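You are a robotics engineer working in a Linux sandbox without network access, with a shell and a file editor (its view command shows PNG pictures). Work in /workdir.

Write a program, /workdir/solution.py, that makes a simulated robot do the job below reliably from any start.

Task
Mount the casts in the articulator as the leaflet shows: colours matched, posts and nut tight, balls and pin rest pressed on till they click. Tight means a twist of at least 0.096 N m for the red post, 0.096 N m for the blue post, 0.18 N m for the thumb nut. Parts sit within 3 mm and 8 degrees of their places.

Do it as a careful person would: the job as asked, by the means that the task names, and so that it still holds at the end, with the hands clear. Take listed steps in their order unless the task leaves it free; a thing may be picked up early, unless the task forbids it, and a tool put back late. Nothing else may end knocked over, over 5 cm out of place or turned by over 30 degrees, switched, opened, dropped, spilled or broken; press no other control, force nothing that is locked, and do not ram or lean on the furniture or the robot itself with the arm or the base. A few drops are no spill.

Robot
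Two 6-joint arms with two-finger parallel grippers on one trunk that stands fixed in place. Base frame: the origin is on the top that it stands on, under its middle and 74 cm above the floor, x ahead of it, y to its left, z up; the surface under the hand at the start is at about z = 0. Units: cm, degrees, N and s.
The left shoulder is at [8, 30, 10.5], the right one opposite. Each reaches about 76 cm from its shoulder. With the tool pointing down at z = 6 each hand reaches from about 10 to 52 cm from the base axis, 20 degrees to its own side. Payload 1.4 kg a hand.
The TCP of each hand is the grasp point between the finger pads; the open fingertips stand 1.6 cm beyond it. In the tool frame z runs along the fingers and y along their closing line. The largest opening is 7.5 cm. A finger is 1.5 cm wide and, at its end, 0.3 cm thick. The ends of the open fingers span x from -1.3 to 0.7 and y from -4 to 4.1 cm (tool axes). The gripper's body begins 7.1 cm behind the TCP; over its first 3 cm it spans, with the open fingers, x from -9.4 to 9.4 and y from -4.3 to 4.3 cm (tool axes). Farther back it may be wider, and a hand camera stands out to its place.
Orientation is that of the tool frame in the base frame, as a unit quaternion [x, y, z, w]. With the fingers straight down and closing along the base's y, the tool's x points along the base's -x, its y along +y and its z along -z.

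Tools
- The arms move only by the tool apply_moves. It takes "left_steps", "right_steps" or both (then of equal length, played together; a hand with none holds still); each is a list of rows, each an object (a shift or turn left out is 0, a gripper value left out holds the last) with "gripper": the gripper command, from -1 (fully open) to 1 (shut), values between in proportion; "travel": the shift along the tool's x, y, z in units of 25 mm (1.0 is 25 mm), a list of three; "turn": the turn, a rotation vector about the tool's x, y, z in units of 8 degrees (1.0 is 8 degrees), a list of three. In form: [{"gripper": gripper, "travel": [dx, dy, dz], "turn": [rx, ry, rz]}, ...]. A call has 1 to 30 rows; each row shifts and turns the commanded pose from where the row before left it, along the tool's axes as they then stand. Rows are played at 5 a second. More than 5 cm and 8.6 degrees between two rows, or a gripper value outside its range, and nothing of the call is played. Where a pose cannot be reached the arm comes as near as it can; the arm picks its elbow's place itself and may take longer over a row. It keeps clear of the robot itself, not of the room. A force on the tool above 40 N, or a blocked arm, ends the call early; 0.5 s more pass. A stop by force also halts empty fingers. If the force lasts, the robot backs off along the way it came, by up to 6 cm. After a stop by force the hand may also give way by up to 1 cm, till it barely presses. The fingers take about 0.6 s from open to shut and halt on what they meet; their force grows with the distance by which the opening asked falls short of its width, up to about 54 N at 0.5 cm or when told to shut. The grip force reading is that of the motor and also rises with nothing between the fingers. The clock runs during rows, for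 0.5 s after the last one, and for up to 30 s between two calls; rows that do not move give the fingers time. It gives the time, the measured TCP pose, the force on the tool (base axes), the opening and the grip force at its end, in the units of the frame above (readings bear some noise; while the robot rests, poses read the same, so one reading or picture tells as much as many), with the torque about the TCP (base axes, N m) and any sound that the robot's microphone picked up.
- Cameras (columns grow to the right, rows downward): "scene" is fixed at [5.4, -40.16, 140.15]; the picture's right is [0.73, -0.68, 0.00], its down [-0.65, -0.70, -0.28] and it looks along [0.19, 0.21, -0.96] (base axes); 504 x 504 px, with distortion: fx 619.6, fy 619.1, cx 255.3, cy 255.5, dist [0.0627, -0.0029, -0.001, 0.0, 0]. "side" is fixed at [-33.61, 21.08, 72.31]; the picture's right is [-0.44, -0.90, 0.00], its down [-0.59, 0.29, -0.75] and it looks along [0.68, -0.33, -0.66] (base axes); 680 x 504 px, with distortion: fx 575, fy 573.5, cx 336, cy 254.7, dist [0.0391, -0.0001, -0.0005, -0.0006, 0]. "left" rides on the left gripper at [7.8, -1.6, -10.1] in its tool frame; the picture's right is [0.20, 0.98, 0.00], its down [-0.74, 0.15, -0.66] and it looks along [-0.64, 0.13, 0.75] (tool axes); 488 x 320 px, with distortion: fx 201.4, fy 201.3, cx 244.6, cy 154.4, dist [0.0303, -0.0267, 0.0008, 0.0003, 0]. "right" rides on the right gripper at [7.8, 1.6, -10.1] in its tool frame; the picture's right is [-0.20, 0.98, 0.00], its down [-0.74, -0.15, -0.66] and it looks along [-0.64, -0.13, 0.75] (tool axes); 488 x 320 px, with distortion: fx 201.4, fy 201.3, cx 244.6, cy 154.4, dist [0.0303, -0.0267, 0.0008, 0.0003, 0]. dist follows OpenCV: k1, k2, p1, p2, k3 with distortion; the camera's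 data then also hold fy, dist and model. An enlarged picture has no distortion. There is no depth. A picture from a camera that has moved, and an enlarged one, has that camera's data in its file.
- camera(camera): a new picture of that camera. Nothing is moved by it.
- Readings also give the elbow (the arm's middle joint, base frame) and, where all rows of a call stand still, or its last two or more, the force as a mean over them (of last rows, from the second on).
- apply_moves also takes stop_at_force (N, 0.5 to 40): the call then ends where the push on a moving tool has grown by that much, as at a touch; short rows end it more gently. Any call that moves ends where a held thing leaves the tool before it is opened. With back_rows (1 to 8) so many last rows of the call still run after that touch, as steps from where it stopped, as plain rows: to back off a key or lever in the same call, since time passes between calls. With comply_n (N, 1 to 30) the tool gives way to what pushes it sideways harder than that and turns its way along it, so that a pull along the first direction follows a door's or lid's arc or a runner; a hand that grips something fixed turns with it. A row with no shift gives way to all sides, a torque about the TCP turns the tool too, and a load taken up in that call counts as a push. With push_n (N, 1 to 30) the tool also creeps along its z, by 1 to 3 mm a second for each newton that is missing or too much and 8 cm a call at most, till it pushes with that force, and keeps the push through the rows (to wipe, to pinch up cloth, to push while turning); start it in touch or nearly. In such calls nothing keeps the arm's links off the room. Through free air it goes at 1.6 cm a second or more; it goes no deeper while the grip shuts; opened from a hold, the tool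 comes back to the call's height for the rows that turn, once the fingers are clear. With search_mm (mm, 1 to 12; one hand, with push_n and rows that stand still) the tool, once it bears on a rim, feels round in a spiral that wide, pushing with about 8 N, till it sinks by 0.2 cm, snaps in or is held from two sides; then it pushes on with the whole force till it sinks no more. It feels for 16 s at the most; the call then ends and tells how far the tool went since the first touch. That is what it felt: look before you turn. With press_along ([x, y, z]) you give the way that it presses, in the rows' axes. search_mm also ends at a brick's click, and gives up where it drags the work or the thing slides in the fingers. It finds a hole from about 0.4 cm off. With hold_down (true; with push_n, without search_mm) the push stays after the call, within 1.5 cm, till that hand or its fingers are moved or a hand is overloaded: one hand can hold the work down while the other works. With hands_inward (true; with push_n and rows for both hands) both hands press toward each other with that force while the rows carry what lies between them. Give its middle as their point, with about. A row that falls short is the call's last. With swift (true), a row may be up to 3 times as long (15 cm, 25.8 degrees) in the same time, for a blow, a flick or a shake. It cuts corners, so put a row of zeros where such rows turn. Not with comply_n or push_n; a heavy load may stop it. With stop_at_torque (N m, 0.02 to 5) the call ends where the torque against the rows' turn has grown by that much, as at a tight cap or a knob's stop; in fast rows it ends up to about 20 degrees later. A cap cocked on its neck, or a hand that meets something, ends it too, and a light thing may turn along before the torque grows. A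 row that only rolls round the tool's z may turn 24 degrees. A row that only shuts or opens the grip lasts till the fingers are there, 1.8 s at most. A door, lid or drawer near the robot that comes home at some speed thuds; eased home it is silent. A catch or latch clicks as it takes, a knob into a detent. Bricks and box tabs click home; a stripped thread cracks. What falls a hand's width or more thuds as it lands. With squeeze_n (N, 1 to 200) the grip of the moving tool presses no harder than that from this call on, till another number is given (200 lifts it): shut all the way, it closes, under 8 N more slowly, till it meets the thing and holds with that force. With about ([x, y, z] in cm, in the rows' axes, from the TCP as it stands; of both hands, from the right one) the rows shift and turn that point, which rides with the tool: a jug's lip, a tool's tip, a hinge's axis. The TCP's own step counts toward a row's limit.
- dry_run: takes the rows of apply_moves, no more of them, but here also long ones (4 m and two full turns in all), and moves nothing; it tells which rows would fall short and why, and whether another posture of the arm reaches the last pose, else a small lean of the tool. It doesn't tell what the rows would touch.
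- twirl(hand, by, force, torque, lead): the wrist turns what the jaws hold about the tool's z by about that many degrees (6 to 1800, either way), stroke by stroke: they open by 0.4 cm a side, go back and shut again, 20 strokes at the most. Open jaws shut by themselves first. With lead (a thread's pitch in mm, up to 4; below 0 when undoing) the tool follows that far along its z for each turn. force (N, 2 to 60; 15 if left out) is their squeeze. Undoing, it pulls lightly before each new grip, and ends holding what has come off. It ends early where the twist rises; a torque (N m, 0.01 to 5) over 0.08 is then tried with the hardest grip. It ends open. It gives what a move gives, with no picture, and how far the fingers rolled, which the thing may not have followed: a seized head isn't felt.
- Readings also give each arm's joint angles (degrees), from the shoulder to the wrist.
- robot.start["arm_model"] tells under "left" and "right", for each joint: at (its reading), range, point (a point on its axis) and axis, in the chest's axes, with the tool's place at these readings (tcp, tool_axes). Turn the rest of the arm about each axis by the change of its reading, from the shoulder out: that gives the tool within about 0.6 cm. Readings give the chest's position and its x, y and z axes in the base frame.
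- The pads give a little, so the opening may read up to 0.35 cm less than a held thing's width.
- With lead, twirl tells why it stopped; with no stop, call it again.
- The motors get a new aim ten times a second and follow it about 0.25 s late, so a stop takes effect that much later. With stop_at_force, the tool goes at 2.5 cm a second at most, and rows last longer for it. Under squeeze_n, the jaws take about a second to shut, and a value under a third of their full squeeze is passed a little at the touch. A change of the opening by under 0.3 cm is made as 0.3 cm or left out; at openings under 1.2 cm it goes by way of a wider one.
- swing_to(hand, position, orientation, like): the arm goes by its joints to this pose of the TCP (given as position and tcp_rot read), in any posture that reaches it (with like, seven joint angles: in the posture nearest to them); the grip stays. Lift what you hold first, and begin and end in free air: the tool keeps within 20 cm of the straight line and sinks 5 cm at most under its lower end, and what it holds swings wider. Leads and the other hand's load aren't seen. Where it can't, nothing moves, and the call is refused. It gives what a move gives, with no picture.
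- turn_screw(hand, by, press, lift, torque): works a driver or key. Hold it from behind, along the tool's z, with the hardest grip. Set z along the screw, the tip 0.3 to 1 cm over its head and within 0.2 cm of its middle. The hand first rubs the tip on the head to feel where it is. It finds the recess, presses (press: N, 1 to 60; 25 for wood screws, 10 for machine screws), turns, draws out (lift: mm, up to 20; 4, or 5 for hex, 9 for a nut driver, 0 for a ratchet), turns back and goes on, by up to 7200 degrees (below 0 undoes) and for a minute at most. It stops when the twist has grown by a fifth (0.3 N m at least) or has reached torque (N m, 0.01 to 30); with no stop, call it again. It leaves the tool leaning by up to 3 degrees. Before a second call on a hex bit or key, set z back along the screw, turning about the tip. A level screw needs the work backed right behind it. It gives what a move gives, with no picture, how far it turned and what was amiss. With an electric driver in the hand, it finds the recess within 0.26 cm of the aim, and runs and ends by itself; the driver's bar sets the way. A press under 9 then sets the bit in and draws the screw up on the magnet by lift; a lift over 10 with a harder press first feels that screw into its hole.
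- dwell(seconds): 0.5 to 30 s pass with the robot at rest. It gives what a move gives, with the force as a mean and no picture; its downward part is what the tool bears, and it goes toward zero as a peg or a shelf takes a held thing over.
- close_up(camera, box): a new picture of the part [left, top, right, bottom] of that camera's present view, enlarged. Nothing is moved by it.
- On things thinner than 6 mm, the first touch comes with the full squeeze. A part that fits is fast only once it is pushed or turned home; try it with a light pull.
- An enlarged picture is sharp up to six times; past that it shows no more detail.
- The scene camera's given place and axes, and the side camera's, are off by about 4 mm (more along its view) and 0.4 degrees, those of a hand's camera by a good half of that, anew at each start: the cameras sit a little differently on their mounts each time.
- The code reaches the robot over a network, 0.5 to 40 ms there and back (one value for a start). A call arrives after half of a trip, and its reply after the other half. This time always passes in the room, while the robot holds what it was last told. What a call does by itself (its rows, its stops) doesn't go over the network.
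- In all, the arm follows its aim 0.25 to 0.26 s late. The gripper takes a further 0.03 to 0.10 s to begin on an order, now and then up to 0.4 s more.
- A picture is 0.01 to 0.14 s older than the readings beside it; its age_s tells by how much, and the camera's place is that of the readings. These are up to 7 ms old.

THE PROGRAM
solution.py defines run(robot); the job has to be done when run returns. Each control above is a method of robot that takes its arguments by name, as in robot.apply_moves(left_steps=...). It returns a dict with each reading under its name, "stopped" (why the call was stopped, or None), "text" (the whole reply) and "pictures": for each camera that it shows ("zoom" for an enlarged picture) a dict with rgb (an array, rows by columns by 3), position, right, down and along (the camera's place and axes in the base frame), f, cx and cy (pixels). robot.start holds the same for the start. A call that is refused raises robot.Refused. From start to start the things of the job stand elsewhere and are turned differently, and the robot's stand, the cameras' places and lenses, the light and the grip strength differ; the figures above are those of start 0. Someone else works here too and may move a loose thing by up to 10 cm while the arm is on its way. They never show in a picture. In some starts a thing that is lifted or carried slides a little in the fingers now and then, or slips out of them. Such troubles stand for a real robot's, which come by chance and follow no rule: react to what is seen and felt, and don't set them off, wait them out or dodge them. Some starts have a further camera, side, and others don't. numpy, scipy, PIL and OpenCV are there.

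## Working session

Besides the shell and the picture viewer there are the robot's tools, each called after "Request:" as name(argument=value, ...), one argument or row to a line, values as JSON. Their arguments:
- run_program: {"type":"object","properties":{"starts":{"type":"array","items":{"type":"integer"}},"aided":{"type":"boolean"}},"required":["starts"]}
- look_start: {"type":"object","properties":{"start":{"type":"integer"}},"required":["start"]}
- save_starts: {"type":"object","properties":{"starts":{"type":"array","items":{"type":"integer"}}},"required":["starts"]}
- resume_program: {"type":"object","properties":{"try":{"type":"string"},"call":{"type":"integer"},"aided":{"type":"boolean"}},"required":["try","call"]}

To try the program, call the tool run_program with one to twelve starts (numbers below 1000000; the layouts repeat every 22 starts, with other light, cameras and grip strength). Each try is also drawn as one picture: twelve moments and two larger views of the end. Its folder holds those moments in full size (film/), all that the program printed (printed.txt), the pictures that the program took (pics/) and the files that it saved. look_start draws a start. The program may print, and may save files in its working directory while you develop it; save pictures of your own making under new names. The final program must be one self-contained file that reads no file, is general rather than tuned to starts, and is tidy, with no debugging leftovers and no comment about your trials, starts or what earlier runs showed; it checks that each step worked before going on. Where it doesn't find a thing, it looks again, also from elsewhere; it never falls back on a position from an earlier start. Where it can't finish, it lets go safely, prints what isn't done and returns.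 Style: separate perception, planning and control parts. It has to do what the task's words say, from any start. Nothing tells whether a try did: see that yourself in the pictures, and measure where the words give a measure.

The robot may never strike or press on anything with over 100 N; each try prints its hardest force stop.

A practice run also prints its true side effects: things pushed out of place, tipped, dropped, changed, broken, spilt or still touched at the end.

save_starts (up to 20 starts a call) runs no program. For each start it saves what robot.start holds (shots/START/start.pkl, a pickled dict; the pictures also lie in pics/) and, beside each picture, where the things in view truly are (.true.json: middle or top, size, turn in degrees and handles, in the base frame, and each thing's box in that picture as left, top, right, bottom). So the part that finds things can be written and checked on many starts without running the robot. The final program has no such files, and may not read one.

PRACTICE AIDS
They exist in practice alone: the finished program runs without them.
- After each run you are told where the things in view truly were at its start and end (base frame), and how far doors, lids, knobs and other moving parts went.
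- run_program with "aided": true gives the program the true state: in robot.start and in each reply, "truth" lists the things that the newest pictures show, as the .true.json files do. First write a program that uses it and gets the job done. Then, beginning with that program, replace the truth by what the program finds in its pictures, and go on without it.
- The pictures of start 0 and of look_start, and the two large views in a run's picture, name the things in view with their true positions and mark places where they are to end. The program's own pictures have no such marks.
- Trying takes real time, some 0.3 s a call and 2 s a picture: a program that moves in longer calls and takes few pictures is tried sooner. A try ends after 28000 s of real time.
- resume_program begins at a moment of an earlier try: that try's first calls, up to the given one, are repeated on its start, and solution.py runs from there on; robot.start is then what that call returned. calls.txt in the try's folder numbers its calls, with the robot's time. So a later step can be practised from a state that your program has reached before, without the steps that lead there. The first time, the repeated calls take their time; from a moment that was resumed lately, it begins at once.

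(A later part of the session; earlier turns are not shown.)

View /workdir/pics/m1.png

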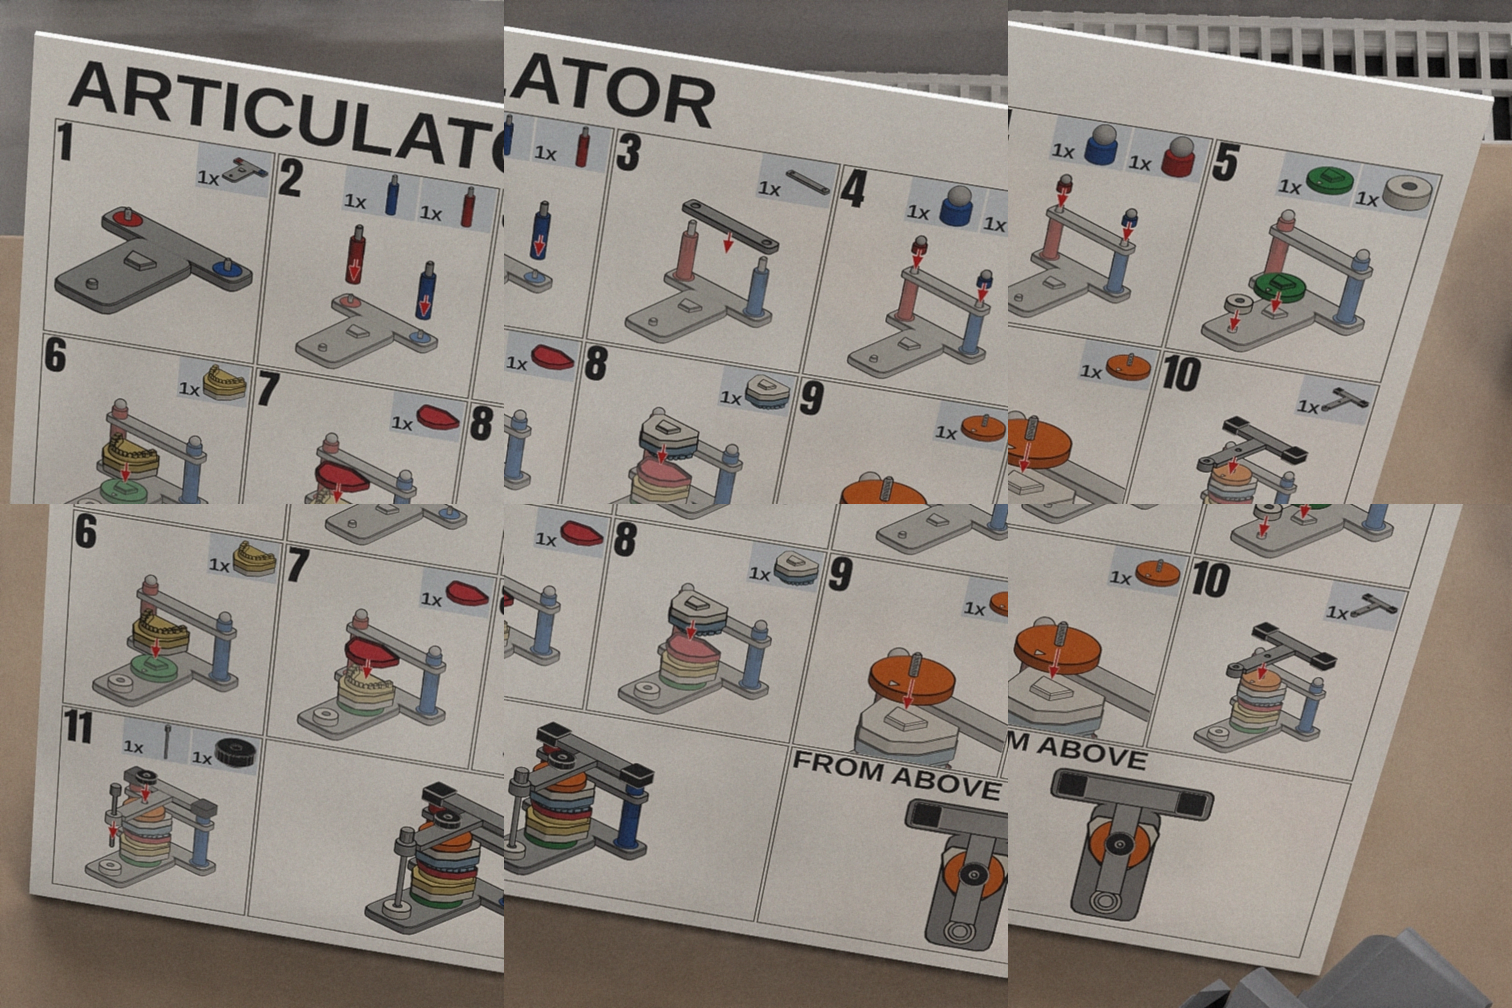

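View /workdir/runs/003_start0/film.png

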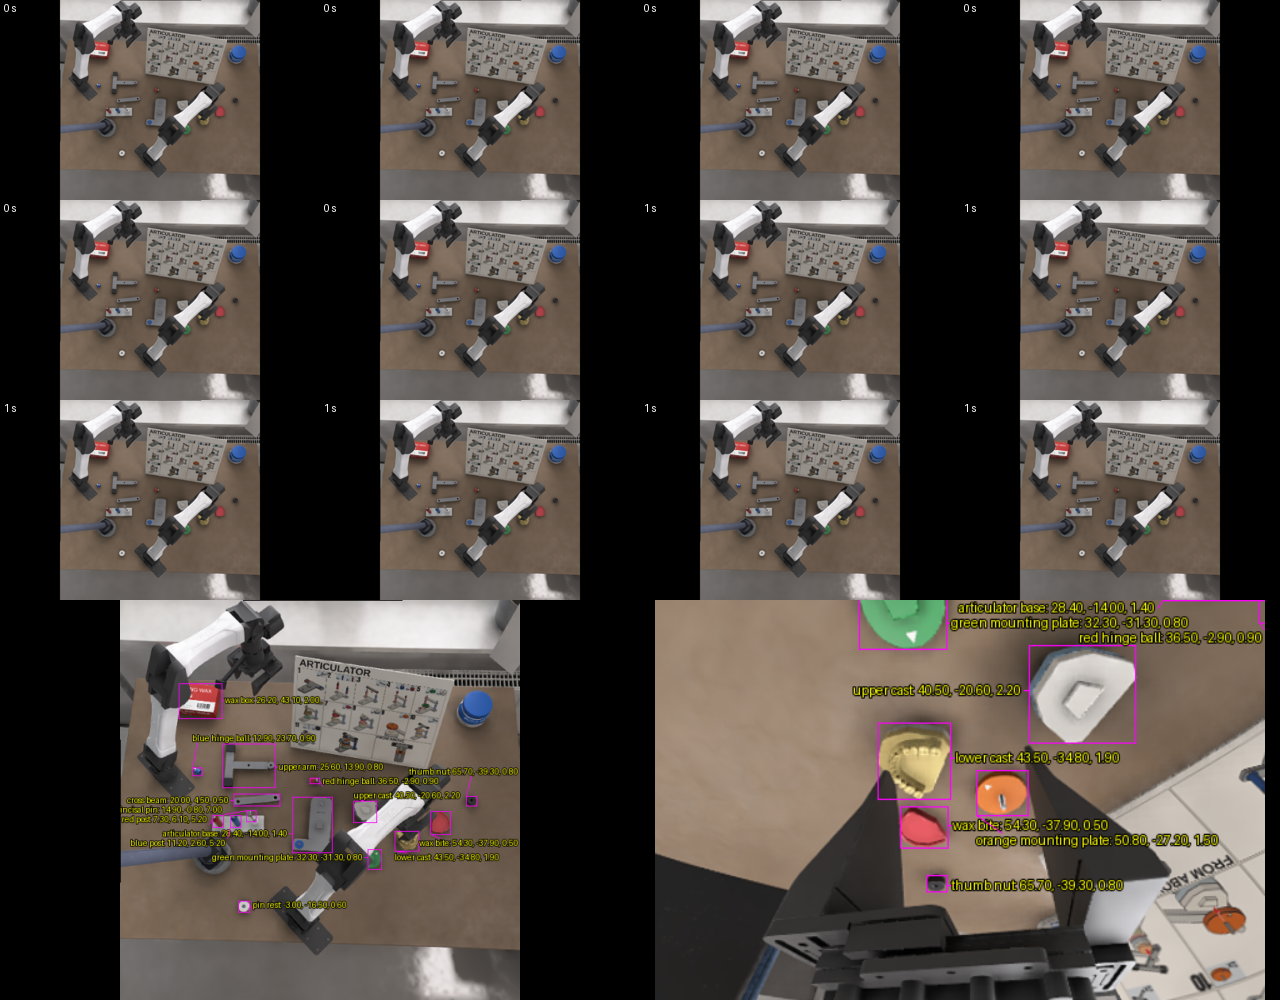

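```bash
cd /workdir; python3 - <<'EOF'
import cv2, numpy as np
d='/workdir/runs/003_start0/'
ims=[cv2.imread(d+f'b{i}.png') for i in range(1,7)]
print([i.shape for i in ims])
cv2.imwrite('/workdir/pics/m1.png',np.vstack([np.hstack(ims[i:i+3]) for i in (0,3)]))
EOF
python3 - <<'EOF'
import json,glob,numpy as np,pickle
for s in [0,1,2,3,4,5,8,9,10,11,12,13,14,15,16,17,18,19,20,21,29,22,23,50,51]:
    T={}
    for f in glob.glob(f'/workdir/shots/{s}/pics/*.true.json'):
        for t in json.load(open(f))['things']: T[t['name']]=t
    d=pickle.load(open(f'/workdir/shots/{s}/start.pkl','rb'))
    ab={'articulator base':'B','cross beam':'beam','green mounting plate':'gp','lower cast':'lc','wax bite':'wax','upper cast':'uc','orange mounting plate':'op','upper arm':'arm','incisal pin':'pin','red post':'rp','blue post':'bp','red hinge ball':'rb','blue hinge ball':'bb','pin rest':'rest','thumb nut':'nut'}
    print(s,' '.join(f"{a}({T[n]['centre'][0]:.0f},{T[n]['centre'][1]:.0f}"+(f",{T[n]['yaw']:.0f}" if a=='B' else '')+(f",t{T[n]['tilt']}" if T[n]['tilt']>5 else '')+')' if n in T else a+'?' for n,a in ab.items()))
EOF
```

```text
[(507, 680, 3), (507, 680, 3), (507, 680, 3), (507, 680, 3), (507, 680, 3), (507, 680, 3)]
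0 B(28,-14,133) beam(20,4) gp(32,-31) lc(44,-35) wax(54,-38) uc(40,-21) op(51,-27) arm(26,14) pin(15,-1) rp(7,6) bp(11,3) rb(36,-3,t90) bb(13,24,t90) rest(-3,-16) nut(66,-39)
1 B(33,-1,96) beam(28,21) gp(17,-18) lc(39,-48) wax(51,-43) uc(44,-28) op(33,-38) arm(46,22) pin(16,12) rp(19,22) bp(17,16) rb(36,-23,t90) bb(22,43,t90) rest(46,8) nut(41,-20)
2 B(35,8,-137) beam(48,24) gp(9,-10) lc(20,24) wax(17,-24) uc(19,-6) op(13,12) arm(32,41) pin(40,26) rp(47,33) bp(43,30) rb(30,-6,t90) bb(59,24,t90) rest(62,33) nut(13,-16)
3 B(39,11,-14) beam(55,30) gp(18,25) lc(15,6) wax(21,-28) uc(33,32) op(16,-11) arm(61,19) pin(45,32) rp(50,41) bp(48,36) rb(22,-16,t90) bb(67,37,t90) rest(69,44) nut(21,-4)
4 B(27,25,176) beam(52,31) gp(18,10) lc(6,11) wax(3,-10) uc(17,-4) op(34,8) arm(62,23) pin(43,38) rp(51,44) bp(47,41) rb(28,-2,t90) bb(66,48,t90) rest(43,50) nut(24,-10)
5 B(24,13,-169) beam(47,26) gp(11,1) lc(8,-8) wax(22,-32) uc(18,-14) op(28,-8) arm(67,23) pin(34,24) rp(40,33) bp(37,29) rb(1,-15,t90) bb(28,30,t90) rest(36,43) nut(41,4)
8 B(35,9,111) beam(47,26) gp(25,32) lc(12,14) wax(10,-15) uc(18,-4) op(22,-12) arm(58,19) pin(41,30) rp(48,37) bp(45,33) rb(12,1,t90) bb(42,48,t90) rest(67,34) nut(27,-29)
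9 B(23,26,140) beam(44,31) gp(5,-14) lc(24,-1) wax(9,12) uc(15,3) op(29,11) arm(65,29) pin(36,38) rp(43,46) bp(39,42) rb(14,-19,t90) bb(37,14,t90) rest(52,50) nut(21,9)
10 B(36,11,145) beam(48,25) gp(20,24) lc(17,-5) wax(8,-15) uc(25,0) op(11,9) arm(62,20) pin(41,29) rp(48,36) bp(44,33) rb(42,-2,t90) bb(57,34,t90) rest(20,32) nut(18,14)
11 B(36,14,76) beam(49,31) gp(19,21) lc(16,-14) wax(27,-8) uc(13,-2) op(15,10) arm(56,23) pin(37,38) rp(45,44) bp(41,40) rb(32,-25,t90) bb(57,47,t90) rest(34,54) nut(12,-22)
12 B(30,8,-96) beam(35,28) gp(25,-8) lc(40,-36) wax(38,-16) uc(44,-6) op(11,-4) arm(46,30) pin(22,27) rp(23,37) bp(23,32) rb(35,-7,t90) bb(9,11,t90) rest(41,48) nut(29,-21)
13 B(38,18,-93) beam(29,41) gp(21,25) lc(8,11) wax(36,-24) uc(20,14) op(30,-6) arm(46,43) pin(21,33) rp(20,43) bp(21,38) rb(45,-13,t90) bb(38,58,t90) rest(24,58) nut(14,-2)
14 B(29,17,-141) beam(50,26) gp(12,12) lc(10,-9) wax(23,-21) uc(34,-7) op(25,1) arm(56,16) pin(41,27) rp(47,36) bp(44,32) rb(16,-6,t90) bb(43,42,t90) rest(63,29) nut(37,1)
15 B(36,14,122) beam(55,29) gp(18,22) lc(26,33) wax(16,8) uc(27,2) op(5,8) arm(74,35) pin(44,37) rp(48,47) bp(46,42) rb(24,-8,t90) bb(63,42,t90) rest(64,18) nut(24,-22)
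16 B(20,-3,102) beam(32,16) gp(21,-19) lc(21,-30) wax(30,-42) uc(41,-11) op(42,-21) arm(44,20) pin(24,11) rp(26,21) bp(25,16) rb(34,-32,t90) bb(39,6,t90) rest(36,42) nut(40,-44)
17 B(33,18,-78) beam(32,41) gp(22,1) lc(11,-1) wax(24,-27) uc(44,-28) op(38,1) arm(44,41) pin(23,32) rp(26,42) bp(24,37) rb(32,-7,t90) bb(44,55,t90) rest(18,26) nut(17,10)
18 B(21,-23,142) beam(17,7) gp(41,-17) lc(53,-16) wax(45,-32) uc(64,-34) op(35,-3) arm(24,17) pin(19,-5) rp(12,3) bp(15,-1) rb(28,-33,t90) bb(14,-10,t90) rest(16,29) nut(31,-15)
19 B(16,7,-73) beam(33,28) gp(32,-3) lc(39,10) wax(49,-25) uc(36,-12) op(37,-35) arm(44,26) pin(24,27) rp(23,38) bp(23,32) rb(18,-14,t90) bb(46,39,t90) rest(45,47) nut(45,-4)
20 B(34,9,-59) beam(48,24) gp(16,17) lc(8,8) wax(2,-17) uc(25,-4) op(9,-7) arm(58,19) pin(38,33) rp(48,37) bp(43,35) rb(26,-18,t90) bb(48,6,t90) rest(23,21) nut(22,-27)
21 B(37,7,20) beam(45,26) gp(22,26) lc(16,9) wax(17,-30) uc(19,-5) op(29,-11) arm(66,22) pin(35,34) rp(44,38) bp(39,36) rb(13,-18,t90) bb(62,36,t90) rest(68,40) nut(14,-13)
29 B(31,-11,39) beam(18,6) gp(26,-32) lc(47,-36) wax(65,-37) uc(47,-15) op(41,-22) arm(27,14) pin(14,1) rp(7,8) bp(10,4) rb(53,-18,t90) bb(35,4,t90) rest(20,27) nut(60,-22)
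22 B(28,-14,133) beam(20,4) gp(32,-31) lc(44,-35) wax(54,-38) uc(40,-21) op(51,-27) arm(26,14) pin(15,-1) rp(7,6) bp(11,3) rb(36,-3,t90) bb(13,24,t90) rest(-3,-16) nut(66,-39)
23 B(33,-1,96) beam(28,21) gp(17,-18) lc(39,-48) wax(51,-43) uc(44,-28) op(33,-38) arm(46,22) pin(16,12) rp(19,22) bp(17,16) rb(36,-23,t90) bb(22,43,t90) rest(46,8) nut(41,-20)
50 B(34,22,-139) beam(48,33) gp(24,34) lc(15,15) wax(12,-14) uc(24,12) op(24,-8) arm(61,46) pin(40,34) rp(47,42) bp(44,38) rb(38,7,t90) bb(48,18,t90) rest(29,46) nut(12,-3)
51 B(31,-11,39) beam(18,6) gp(26,-32) lc(47,-36) wax(65,-37) uc(47,-15) op(41,-22) arm(27,14) pin(14,1) rp(7,8) bp(10,4) rb(53,-18,t90) bb(35,4,t90) rest(20,27) nut(60,-22)
```

View /workdir/pics/m1.png

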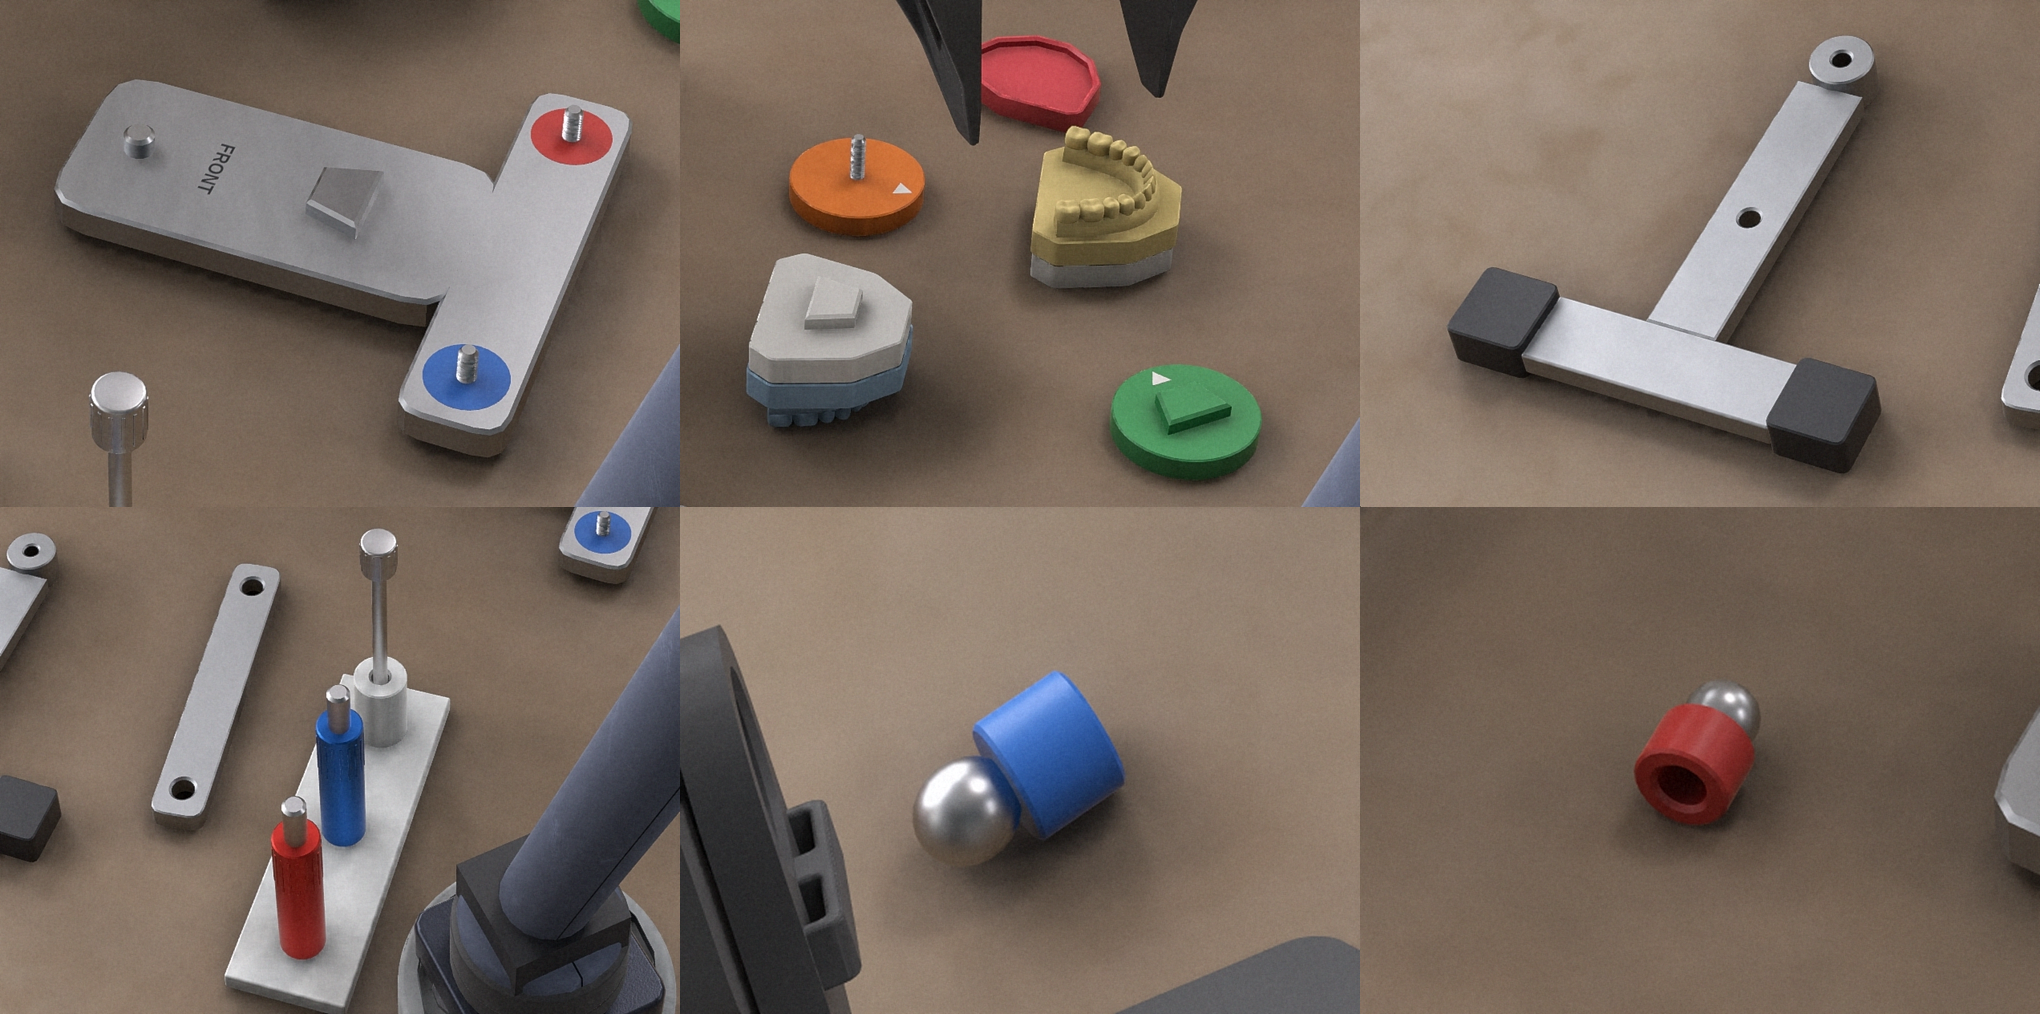

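```bash
cd /workdir; cat > solution.py <<'EOF'
import numpy as np, cv2, time, os, sys
def run(robot):
    print(os.getcwd(), os.listdir('.'), os.cpu_count(), sys.version)
    print([a for a in dir(robot) if not a.startswith('_')])
    t=time.time()
    r=robot.apply_moves(left_steps=[{"travel":[0,0,-1]}]*4, right_steps=[{"travel":[0,0,-1]}]*4)
    print('move',time.time()-t, list(r.keys()), list(r['pictures'].keys())); print(r['text'])
    t=time.time()
    r=robot.apply_moves(left_steps=[{"travel":[0,0,0]}]*20)
    print('move20',time.time()-t, list(r['pictures'].keys())); print(r['text'])
    t=time.time()
    x=r['pictures']
    for c in x: print(c, type(x[c]), x[c]['rgb'].shape, time.time()-t)
    t=time.time()
    r=robot.camera(camera='left'); print('cam',time.time()-t, list(r.keys()), r['text'])
    t=time.time()
    r=robot.close_up(camera='left',box=[150,60,330,240]); print('cu',time.time()-t, r['text'], {k:(v if k!='rgb' else v.shape) for k,v in r['pictures']['zoom'].items()})
    t=time.time()
    r=robot.dwell(seconds=5); print('dwell',time.time()-t, r['text'])
    t=time.time()
    r=robot.dry_run(left_steps=[{"travel":[-10,0,0]},{"travel":[0,20,0]}]); print('dry',time.time()-t, r)
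    t=time.time()
    r=robot.swing_to(hand='left',position=[20,50,25],orientation=[0,1,0,0]); print('swing',time.time()-t, r['text'])
    t=time.time()
    r=robot.twirl(hand='left',by=200); print('twirl',time.time()-t, r['text'])
    t=time.time(); a=np.random.rand(1000,1000); b=a@a; cv2.GaussianBlur(a,(0,0),5); print('cpu',time.time()-t)
EOF
```

```text
(no output)
```

Request:
run_program(
  starts=[1],
)

```text
start 1: the program crashed; ended at 11 s after 7 calls; force stops 0; side effects: none; picture: runs/004_start1/film.png
truly, at the start (base frame, cm): articulator base middle [32.7, -0.8, 1.4], turned 96.0 degrees; cross beam middle [28.2, 21.1, 0.5], turned -78.0 degrees; green mounting plate middle [17.2, -18.0, 0.8], turned -128.0 degrees; lower cast middle [38.6, -48.4, 1.9], turned 138.0 degrees; wax bite middle [50.6, -42.9, 0.5], turned 151.0 degrees; upper cast middle [44.1, -28.0, 2.2], turned -92.0 degrees; orange mounting plate middle [33.4, -38.1, 1.5], turned -140.0 degrees; upper arm middle [46.5, 21.9, 0.8], turned -41.0 degrees; incisal pin middle [15.8, 11.7, 7.0], turned -108.0 degrees; red post middle [19.1, 21.5, 5.2], turned -108.0 degrees; red hinge ball middle [36.5, -22.6, 0.9], turned -3.0 degrees; blue post middle [17.4, 16.5, 5.2], turned -108.0 degrees; blue hinge ball middle [22.1, 42.6, 0.9], turned 128.0 degrees; pin rest middle [45.5, 7.5, 0.6], turned -103.0 degrees; thumb nut middle [41.1, -20.3, 0.8], turned -77.0 degrees; leaflet middle [58.4, -11.0, 13.3], turned -90.0 degrees
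truly, at the end (base frame, cm): articulator base middle [32.7, -0.8, 1.4], turned 96.0 degrees; cross beam middle [28.2, 21.1, 0.5], turned -78.0 degrees; green mounting plate middle [17.2, -18.0, 0.8], turned -128.0 degrees; lower cast middle [38.6, -48.4, 1.9], turned 138.0 degrees; wax bite middle [50.6, -42.9, 0.5], turned 151.0 degrees; upper cast middle [44.1, -28.0, 2.2], turned -92.0 degrees; orange mounting plate middle [33.4, -38.1, 1.5], turned -140.0 degrees; upper arm middle [46.5, 21.9, 0.8], turned -41.0 degrees; incisal pin middle [15.8, 11.7, 7.0], turned -108.0 degrees; red post middle [19.1, 21.5, 5.2], turned -108.0 degrees; red hinge ball middle [36.5, -22.6, 0.9], turned -3.0 degrees; blue post middle [17.4, 16.5, 5.2], turned -108.0 degrees; blue hinge ball middle [22.1, 42.6, 0.9], turned 128.0 degrees; pin rest middle [45.5, 7.5, 0.6], turned -103.0 degrees; thumb nut middle [41.1, -20.3, 0.8], turned -77.0 degrees; leaflet middle [58.4, -11.0, 13.3], turned -90.0 degrees
 [0.4, 26.9, 0.0, 67.3, 87.5, 89.5, -0.8]
right_elbow: [19.9, -29.92, 33.99]
left joints allow a turn about the tool's z of: [120.0, -120.0]
chest position: [0.0, -0.01, 10.49]
chest axes: [[1.0, 0.0, 0.0], [0.0, 1.0, 0.0], [0.0, 0.0, 1.0]]
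cam 0.6160576343536377 ['stopped', 'text', 'taken', 'pictures'] taken
cu 0.3100857734680176 1.79 times; it has an f, cx and cy of its own {'position': array([32.05, 28.23, 24.92]), 'right': array([-0.2059,  0.9786,  0.0034]), 'down': array([0.7441, 0.1543, 0.65  ]), 'along': array([ 0.6356,  0.1363, -0.7599]), 'f': 360.9, 'cx': 252.2, 'cy': 168.4, 'age_s': 0.043, 'rgb': (321, 488, 3)}
dwell 2.895020008087158 time_s: 10.8
left_position: [39.83, 29.74, 14.89]
left_tcp_rot: [-0.001, 1.0, 0.0, -0.005]
left_contact_force: [-0.7, 0.1, 0.1]
left_mean force: [-0.65, 0.05, -0.24]
left_wrist_torque: [0.04, 0.0, -0.01]
left_grip_width: 7.49
left_gripper_force: 0.1
left_joint angles: [0.4, 26.3, 0.0, 66.8, 87.5, 90.0, 0.5]
left_elbow: [19.7, 29.89, 34.21]
right_position: [39.74, -29.7, 14.37]
right_tcp_rot: [-0.01, 1.0, 0.004, -0.014]
right_contact_force: [-2.2, 0.3, -0.3]
right_mean force: [-0.79, 0.11, -0.5]
right_wrist_torque: [0.0, -0.01, -0.01]
right_grip_width: 7.49
right_gripper_force: 0.2
right_joint angles: [0.4, 26.9, 0.0, 67.2, 87.5, 89.5, -0.8]
right_elbow: [19.9, -29.92, 33.99]
chest position: [0.0, -0.01, 10.49]
chest axes: [[1.0, 0.0, 0.0], [0.0, 1.0, 0.0], [0.0, 0.0, 1.0]]
dry 0.3441152572631836 {'stopped': None, 'text': 'left hand would fall short: row 1, 2 (row 1: joint 4 at its end (1 is at the shoulder); short by 25.1 cm and 0.0 degrees; no clear posture reaches the last pose from here)', 'left hand would fall short': 'row 1, 2 (row 1: joint 4 at its end (1 is at the shoulder); short by 25.1 cm and 0.0 degrees; no clear posture reaches the last pose from here)', 'pictures': {}}
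Traceback (most recent call last):
  File "solution.py", line 23, in run
    r=robot.swing_to(hand='left',position=[20,50,25],orientation=[0,1,0,0]); print('swing',time.time()-t, r['text'])
Refused: it found no way there; nothing moved
```

```bash
cd /workdir; cat runs/*start1/printed.txt | grep -v -E '^(right_|chest)'; cat runs/*start1/calls.txt; ls runs/*start1/pics
```

```text
/workdir/runs/004_start1 ['.link', 'solution.py', 'printed.txt', 'pics'] 2 3.13.15 (main, Aug  5 2026, 12:25:43) [GCC 15.3.0]
['Refused', 'start']
move 0.522918701171875 ['stopped', 'text', 'time_s', 'left_position', 'left_tcp_rot', 'left_contact_force', 'left_wrist_torque', 'left_grip_width', 'left_gripper_force', 'left_joint angles', 'left_elbow', 'right_position', 'right_tcp_rot', 'right_contact_force', 'right_wrist_torque', 'right_grip_width', 'right_gripper_force', 'right_joint angles', 'right_elbow', 'right hand out of reach, approached as far as the arm can', "left joints allow a turn about the tool's z of", "right joints allow a turn about the tool's z of", 'chest position', 'chest axes', 'pictures'] []
time_s: 0.8
left_position: [39.85, 29.82, 14.89]
left_tcp_rot: [-0.002, 1.0, 0.001, -0.003]
left_contact_force: [6.7, -0.7, 2.1]
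left_wrist_torque: [-0.04, 0.12, 0.02]
left_grip_width: 7.49
left_gripper_force: 0.0
left_joint angles: [0.3, 26.2, 0.0, 66.8, 87.4, 90.1, 0.5]
left_elbow: [19.7, 29.89, 34.21]
right hand out of reach, approached as far as the arm can: row 1 (row 1: joint 4 at its end (1 is at the shoulder); short by 0.8 cm and 0.0 degrees)
left joints allow a turn about the tool's z of: [120.0, -120.0]
right joints allow a turn about the tool's z of: [120.0, -120.0]
move20 2.4579291343688965 []
time_s: 5.3
left_position: [39.82, 29.74, 14.89]
left_tcp_rot: [-0.001, 1.0, 0.0, -0.005]
left_contact_force: [-0.4, 0.1, 0.1]
left_mean force: [-0.83, 0.0, -0.42]
left_wrist_torque: [0.01, -0.03, 0.0]
left_grip_width: 7.49
left_gripper_force: 0.1
left_joint angles: [0.4, 26.3, 0.0, 66.8, 87.5, 90.0, 0.5]
left_elbow: [19.7, 29.89, 34.21]
left joints allow a turn about the tool's z of: [120.0, -120.0]
cam 0.6160576343536377 ['stopped', 'text', 'taken', 'pictures'] taken
cu 0.3100857734680176 1.79 times; it has an f, cx and cy of its own {'position': array([32.05, 28.23, 24.92]), 'right': array([-0.2059,  0.9786,  0.0034]), 'down': array([0.7441, 0.1543, 0.65  ]), 'along': array([ 0.6356,  0.1363, -0.7599]), 'f': 360.9, 'cx': 252.2, 'cy': 168.4, 'age_s': 0.043, 'rgb': (321, 488, 3)}
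dwell 2.895020008087158 time_s: 10.8
left_position: [39.83, 29.74, 14.89]
left_tcp_rot: [-0.001, 1.0, 0.0, -0.005]
left_contact_force: [-0.7, 0.1, 0.1]
left_mean force: [-0.65, 0.05, -0.24]
left_wrist_torque: [0.04, 0.0, -0.01]
left_grip_width: 7.49
left_gripper_force: 0.1
left_joint angles: [0.4, 26.3, 0.0, 66.8, 87.5, 90.0, 0.5]
left_elbow: [19.7, 29.89, 34.21]
dry 0.3441152572631836 {'stopped': None, 'text': 'left hand would fall short: row 1, 2 (row 1: joint 4 at its end (1 is at the shoulder); short by 25.1 cm and 0.0 degrees; no clear posture reaches the last pose from here)', 'left hand would fall short': 'row 1, 2 (row 1: joint 4 at its end (1 is at the shoulder); short by 25.1 cm and 0.0 degrees; no clear posture reaches the last pose from here)', 'pictures': {}}
Traceback (most recent call last):
  File "solution.py", line 23, in run
    r=robot.swing_to(hand='left',position=[20,50,25],orientation=[0,1,0,0]); print('swing',time.time()-t, r['text'])
Refused: it found no way there; nothing moved
1 0.8 s apply_moves
2 5.3 s apply_moves
3 5.3 s camera
4 5.3 s close_up
5 10.8 s dwell
6 10.8 s dry_run
000_left.json
000_left.png
000_right.json
000_right.png
000_scene.json
000_scene.png
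000_side.json
000_side.png
004_left.json
004_left.png
005_zoom.json
005_zoom.png
```

```bash
mkdir -p /workdir/dev && cd /workdir
python3 - <<'EOF'
import json,glob,numpy as np,pickle,collections
S=collections.defaultdict(set)
for s in [0,1,2,3,4,5,8,9,10,11,12,13,14,15,16,17,18,19,20,21,29,22,23,50,51]:
    T={}
    for f in glob.glob(f'/workdir/shots/{s}/pics/*.true.json'):
        for t in json.load(open(f))['things']: S[t['name']].add((tuple(t['size']),tuple(t['foot_top_z']))); T[t['name']]=t
    d=pickle.load(open(f'/workdir/shots/{s}/start.pkl','rb'))
    p=d['pictures']
    print(s, 'scene',p['scene']['position'].round(0),round(p['scene']['f']),'side' in p and p['side']['position'].round(0), 'L',round(p['left']['f']), np.round(d['left_position']),np.round(d['right_position']), 'leaf',(T['leaflet']['centre'],T['leaflet']['yaw']) if 'leaflet' in T else None)
for k,v in S.items(): print(k,v)
EOF
```

```text
0 scene [  5. -40. 140.] 620 [-34.  21.  72.] L 201 [40. 30. 12.] [ 40. -30.  12.] leaf None
1 scene [ -1.  11. 110.] 438 [-35.  55.  64.] L 201 [40. 30. 12.] [ 40. -30.  13.] leaf ([58.4, -11.0, 13.3], -90.0)
2 scene [ 57.   4. 112.] 538 [-61. -15.  40.] L 201 [31. 30. 12.] [ 38. -41.  12.] leaf None
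3 scene [ 15.  59. 147.] 654 [ 72. 127.  90.] L 201 [22. 62. 11.] [ 38. -41.  12.] leaf None
4 scene [ 11.  49. 106.] 460 [63. 97. 64.] L 201 [19. 63. 12.] [ 40. -30.  12.] leaf None
5 scene [ 12. -12. 110.] 463 [-45.  15.  72.] L 201 [40. 30. 12.] [ 38. -41.  12.] leaf None
8 scene [ 46.  42. 149.] 650 [ 72. 115.  96.] L 201 [40. 30. 12.] [ 38. -41.  13.] leaf None
9 scene [ -6.  24. 108.] 545 [-51.   6.  71.] L 201 [19. 63. 12.] [ 40. -30.  12.] leaf None
10 scene [ 41. -10. 112.] 508 [-68. -34.  91.] L 201 [40. 30. 11.] [ 38. -41.  12.] leaf None
11 scene [  0.  44. 138.] 673 [103.  25.  77.] L 201 [40. 30. 11.] [ 40. -30.  12.] leaf None
12 scene [ 33. -26. 111.] 426 [-28.  88. 111.] L 201 [40. 30. 11.] [ 40. -30.  12.] leaf None
13 scene [-27.  32. 144.] 673 [92. 30. 85.] L 201 [40. 30. 12.] [ 40. -30.  13.] leaf None
14 scene [ 23.  38. 109.] 411 [-22. -13.  90.] L 201 [40. 30. 11.] [ 38. -41.  12.] leaf None
15 scene [  4.  46. 145.] 673 [61. 86. 90.] L 201 [19. 63. 11.] [ 40. -30.  12.] leaf None
16 scene [ -1.  24. 107.] 466 [97. 15. 77.] L 201 [40. 30. 11.] [ 40. -30.  12.] leaf None
17 scene [-34.  27. 141.] 666 [-30. -71. 113.] L 201 [40. 30. 11.] [ 40. -30.  13.] leaf None
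18 scene [ 17.  10. 110.] 449 [-52. -18.  68.] L 201 [40. 30. 11.] [ 40. -30.  12.] leaf None
19 scene [ 29.  35. 148.] 558 [ -8. -53.  91.] L 201 [40. 30. 12.] [ 40. -30.  12.] leaf None
20 scene [  7.  19. 110.] 322 [-67. -27. 101.] L 201 [39. 22. 12.] [ 38. -41.  13.] leaf None
21 scene [ 19.  36. 113.] 519 [ 37. 113. 105.] L 201 [19. 53. 12.] [ 38. -41.  12.] leaf None
29 scene [ 26.   5. 109.] 408 [-72.  11.  83.] L 201 [40. 30. 11.] [ 40. -30.  12.] leaf None
22 scene [ 28.  31. 139.] 644 [-42.   5.  68.] L 201 [40. 30. 12.] [ 40. -30.  12.] leaf None
23 scene [  2.  23. 108.] 428 [ 94. -14.  85.] L 201 [40. 30. 12.] [ 40. -30.  13.] leaf ([58.4, -11.0, 13.3], -90.0)
50 scene [ 10.  46. 116.] 523 [52. 99. 84.] L 201 [16. 54. 13.] [ 29. -38.  13.] leaf None
51 scene [ 12. -24. 107.] 460 [84. 19. 91.] L 201 [40. 30. 10.] [ 40. -30.  12.] leaf None
articulator base {((14.8, 16.3, 2.7), (0.0, 2.7))}
cross beam {((13.6, 2.2, 1.0), (0.0, 1.0))}
green mounting plate {((5.6, 5.6, 1.6), (0.0, 1.6))}
lower cast {((6.7, 5.7, 3.7), (0.0, 3.7))}
wax bite {((6.7, 5.3, 1.0), (0.0, 1.1))}
upper cast {((6.7, 5.7, 4.3), (0.0, 4.3))}
orange mounting plate {((5.6, 5.6, 3.0), (0.0, 3.0))}
upper arm {((13.6, 15.0, 1.6), (0.0, 1.6))}
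incisal pin {((1.4, 1.4, 11.6), (1.2, 12.8))}
red post {((1.8, 1.8, 8.8), (0.8, 9.6))}
red hinge ball {((1.8, 1.8, 2.6), (0.0, 1.8))}
blue post {((1.8, 1.8, 8.8), (0.8, 9.6))}
blue hinge ball {((1.8, 1.8, 2.6), (0.0, 1.8))}
pin rest {((3.0, 3.0, 1.2), (0.0, 1.2))}
thumb nut {((2.8, 2.8, 1.6), (0.0, 1.6))}
wax box {((18.0, 9.0, 4.0), (0.0, 4.0))}
leaflet {((42.0, 19.3, 26.5), (0.0, 26.5))}
parts board {((15.0, 4.8, 4.2), (0.0, 4.2))}
putty base tub {((9.0, 9.0, 7.5), (0.0, 7.5))}
```

```bash
cd /workdir/dev && cat > lib0.py <<'EOF'
"""exploration helpers"""
import numpy as np, pickle, cv2
from scipy.spatial.transform import Rotation as Rot
def rv(v): return Rot.from_rotvec(v).as_matrix()
def logr(R): return Rot.from_matrix(R).as_rotvec()
def pose(R=np.eye(3), p=(0,0,0)):
    T=np.eye(4); T[:3,:3]=R; T[:3,3]=p; return T
def inv(T):
    o=np.eye(4); o[:3,:3]=T[:3,:3].T; o[:3,3]=-T[:3,:3].T@T[:3,3]; return o
def rz(a): return rv([0,0,np.radians(a)])
def ry(a): return rv([0,np.radians(a),0])
def rx(a): return rv([np.radians(a),0,0])
DOWN=np.diag([-1.,1,-1])
J=[0,1,3,4,5,6]
class Kin:
    def __init__(s, m, chest):
        s.q0=np.array(m['at'])[J]; s.rng=np.array(m['range'])[J]
        s.P=np.array(m['point'])[J]+chest; s.A=np.array(m['axis'])[J]; s.A/=np.linalg.norm(s.A,axis=1)[:,None]
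        U,_,Vt=np.linalg.svd(np.array(m['tool_axes']).T)
        s.T0=pose(U@Vt, np.array(m['tcp'])+chest)
    def chain(s,q):
        T=np.eye(4); out=[]
        for i in range(6):
            out.append((T[:3,:3]@s.P[i]+T[:3,3], T[:3,:3]@s.A[i]))
            R=rv(s.A[i]*np.radians(q[i]-s.q0[i])); T=T@pose(R,s.P[i]-R@s.P[i])
        return T@s.T0,out
    def fk(s,q): return s.chain(q)[0]
    def ik(s,T,q=None,it=60):
        q=s.q0.copy() if q is None else np.array(q,float)
        for k in range(it):
            F,c=s.chain(q)
            e=np.r_[T[:3,3]-F[:3,3], 20*logr(T[:3,:3]@F[:3,:3].T)]
            if np.abs(e).max()<1e-3: return q,True
            Jm=np.array([np.r_[np.cross(a,F[:3,3]-p),20*a] for p,a in c]).T
            d=np.degrees(np.linalg.solve(Jm.T@Jm+.05*np.eye(6),Jm.T@e)); d*=min(1,20/np.abs(d).max())
            q=np.clip(q+d,s.rng[:,0],s.rng[:,1])
        return q,False
def tcp(r,h): return pose(Rot.from_quat(r[h+'_tcp_rot']).as_matrix(), r[h+'_position'])
def jq(r,h): return np.array(r[h+'_joint angles'])[J]
class Bot:
    def __init__(s,robot):
        s.robot=robot; s.r=robot.start; s.log=[]
        s.kin={h:Kin(robot.start['arm_model'][h],np.array(robot.start['chest position'])) for h in('left','right')}
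        s.cmd={h:tcp(s.r,h) for h in s.kin}
    def call(s,name,**k):
        r=getattr(s.robot,name)(**k)
        if 'left_position' in r: s.r=r
        extra={a:b for a,b in r.items() if not(a.startswith(('left_','right_','chest')) or a in('text','pictures','time_s','truth') or 'joints allow' in a or b is None)}
        if extra and name not in('camera','close_up'): print('   ',name,extra)
        return r
    def rows(s,A,B,step=3.,ang=6.,grip=None):
        w=logr(A[:3,:3].T@B[:3,:3]); d=B[:3,3]-A[:3,3]
        n=int(max(1,np.ceil(np.linalg.norm(d)/step),np.ceil(np.degrees(np.linalg.norm(w))/ang)))
        out=[]
        for i in range(n):
            R=A[:3,:3]@rv(w*i/n)
            row={'travel':(R.T@d/n/2.5).tolist(),'turn':(np.degrees(w)/n/8).tolist()}
            if grip is not None: row['gripper']=grip
            out.append(row)
        return out
    def go(s,h,T,step=3.,ang=6.,grip=None,**k):
        rows=s.rows(s.cmd[h],T,step,ang,grip)
        for i in range(0,len(rows),30):
            r=s.call('apply_moves',**{h+'_steps':rows[i:i+30]},**k)
        s.cmd[h]=T.copy(); return r
    def err(s,h):
        M=tcp(s.r,h); C=s.cmd[h]
        return (M[:3,3]-C[:3,3]).round(2), np.degrees(logr(M[:3,:3]@C[:3,:3].T)).round(1)
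    def snap(s,cam,box=None,tag=''):
        r=s.call('camera',camera=cam) if box is None else s.call('close_up',camera=cam,box=[float(x) for x in box])
        p=r['pictures'][cam if box is None else 'zoom']
        s.log.append(dict(tag=tag,cam=cam,pic=p,read={k:v for k,v in s.r.items() if k not in('pictures','text')},truth=r.get('truth')))
        return p
    def save(s): pickle.dump(s.log,open('log.pkl','wb'))
def proj(p,X):
    X=np.asarray(X,float)-p['position']; z=X@p['along']
    return np.stack([p['f']*(X@p['right'])/z+p['cx'], p['f']*(X@p['down'])/z+p['cy']],-1)
EOF
cat > ws.py <<'EOF'
from lib0 import *
d=pickle.load(open('../shots/0/start.pkl','rb'))
k=Kin(d['arm_model']['left'],np.array(d['chest position']))
for tilt in (0,10,20,30,45,-10,-20):
  for roll in (0,90):
    print('tilt',tilt,'roll',roll,end=': ')
    for z in (1,5,10,14,18,24):
        ok=[];q=None
        for r in range(6,74,2):
            q2,s=k.ik(pose(ry(-tilt)@DOWN@rz(roll),(6+r,30,z)),q,25)
            if s: ok.append(r); q=q2
        print(f'z{z}:',(ok[0],ok[-1]) if ok else None,end=' ')
    print()
EOF
time python3 ws.py
cat > ../solution.py <<'EOF'
import sys; sys.path.insert(0,'/workdir/dev')
from lib0 import *
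def run(robot):
    b=Bot(robot); h='right'
    np.set_printoptions(precision=2,suppress=True)
    def show(t): 
        r=b.r; print(t, r['time_s'], b.err(h), r[h+'_contact_force'], r[h+'_wrist_torque'], (b.kin[h].fk(jq(r,h))[:3,3]-r[h+'_position']).round(2))
    show('start')
    T=pose(DOWN,(30,-25,12)); b.go(h,T); show('go')
    for i in range(3): b.call('dwell',seconds=.5); show('dw')
    for i in range(3): b.go(h,T); show('zero')
    for ax in range(3):
        for sg in (1,1,1,1,-1,-1,-1,-1):
            T=T.copy(); T[ax,3]+=.1*sg; b.go(h,T); show(f'ax{ax} {sg}')
    T2=T.copy(); T2[2,3]+=10; b.go(h,T2); show('up'); b.go(h,T); show('back')
    b.call('dwell',seconds=3); show('dw')
EOF
```

```text
tilt 0 roll 0: z1: (6, 46) z5: (6, 44) z10: (6, 40) z14: (10, 36) z18: None z24: None 
tilt 0 roll 90: z1: (6, 50) z5: (6, 48) z10: (8, 44) z14: (12, 40) z18: None z24: None 
tilt 10 roll 0: z1: (6, 50) z5: (6, 48) z10: (6, 46) z14: (8, 44) z18: (12, 38) z24: None 
tilt 10 roll 90: z1: (6, 54) z5: (6, 54) z10: (8, 50) z14: (10, 48) z18: (16, 44) z24: None 
tilt 20 roll 0: z1: (6, 54) z5: (6, 54) z10: (6, 50) z14: (6, 48) z18: (10, 46) z24: (18, 36) 
tilt 20 roll 90: z1: (6, 58) z5: (6, 58) z10: (8, 56) z14: (10, 54) z18: (12, 50) z24: (20, 44) 
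tilt 30 roll 0: z1: (6, 60) z5: (6, 58) z10: (6, 56) z14: (6, 54) z18: (8, 50) z24: (12, 46) 
tilt 30 roll 90: z1: (6, 64) z5: (8, 62) z10: (10, 60) z14: (12, 58) z18: (12, 56) z24: (16, 52) 
tilt 45 roll 0: z1: (14, 66) z5: (12, 64) z10: (8, 62) z14: (6, 60) z18: (6, 58) z24: (8, 54) 
tilt 45 roll 90: z1: (6, 68) z5: (10, 68) z10: (12, 66) z14: (14, 66) z18: (14, 64) z24: (16, 60) 
tilt -10 roll 0: z1: (6, 40) z5: (6, 38) z10: (6, 32) z14: (14, 24) z18: None z24: None 
tilt -10 roll 90: z1: (6, 44) z5: (6, 42) z10: (8, 36) z14: (22, 24) z18: None z24: None 
tilt -20 roll 0: z1: (6, 36) z5: (6, 32) z10: (6, 24) z14: None z18: None z24: None 
tilt -20 roll 90: z1: (6, 38) z5: (6, 34) z10: (12, 24) z14: None z18: None z24: None 
real	0m11.057s
user	0m11.065s
sys	0m0.100s
```

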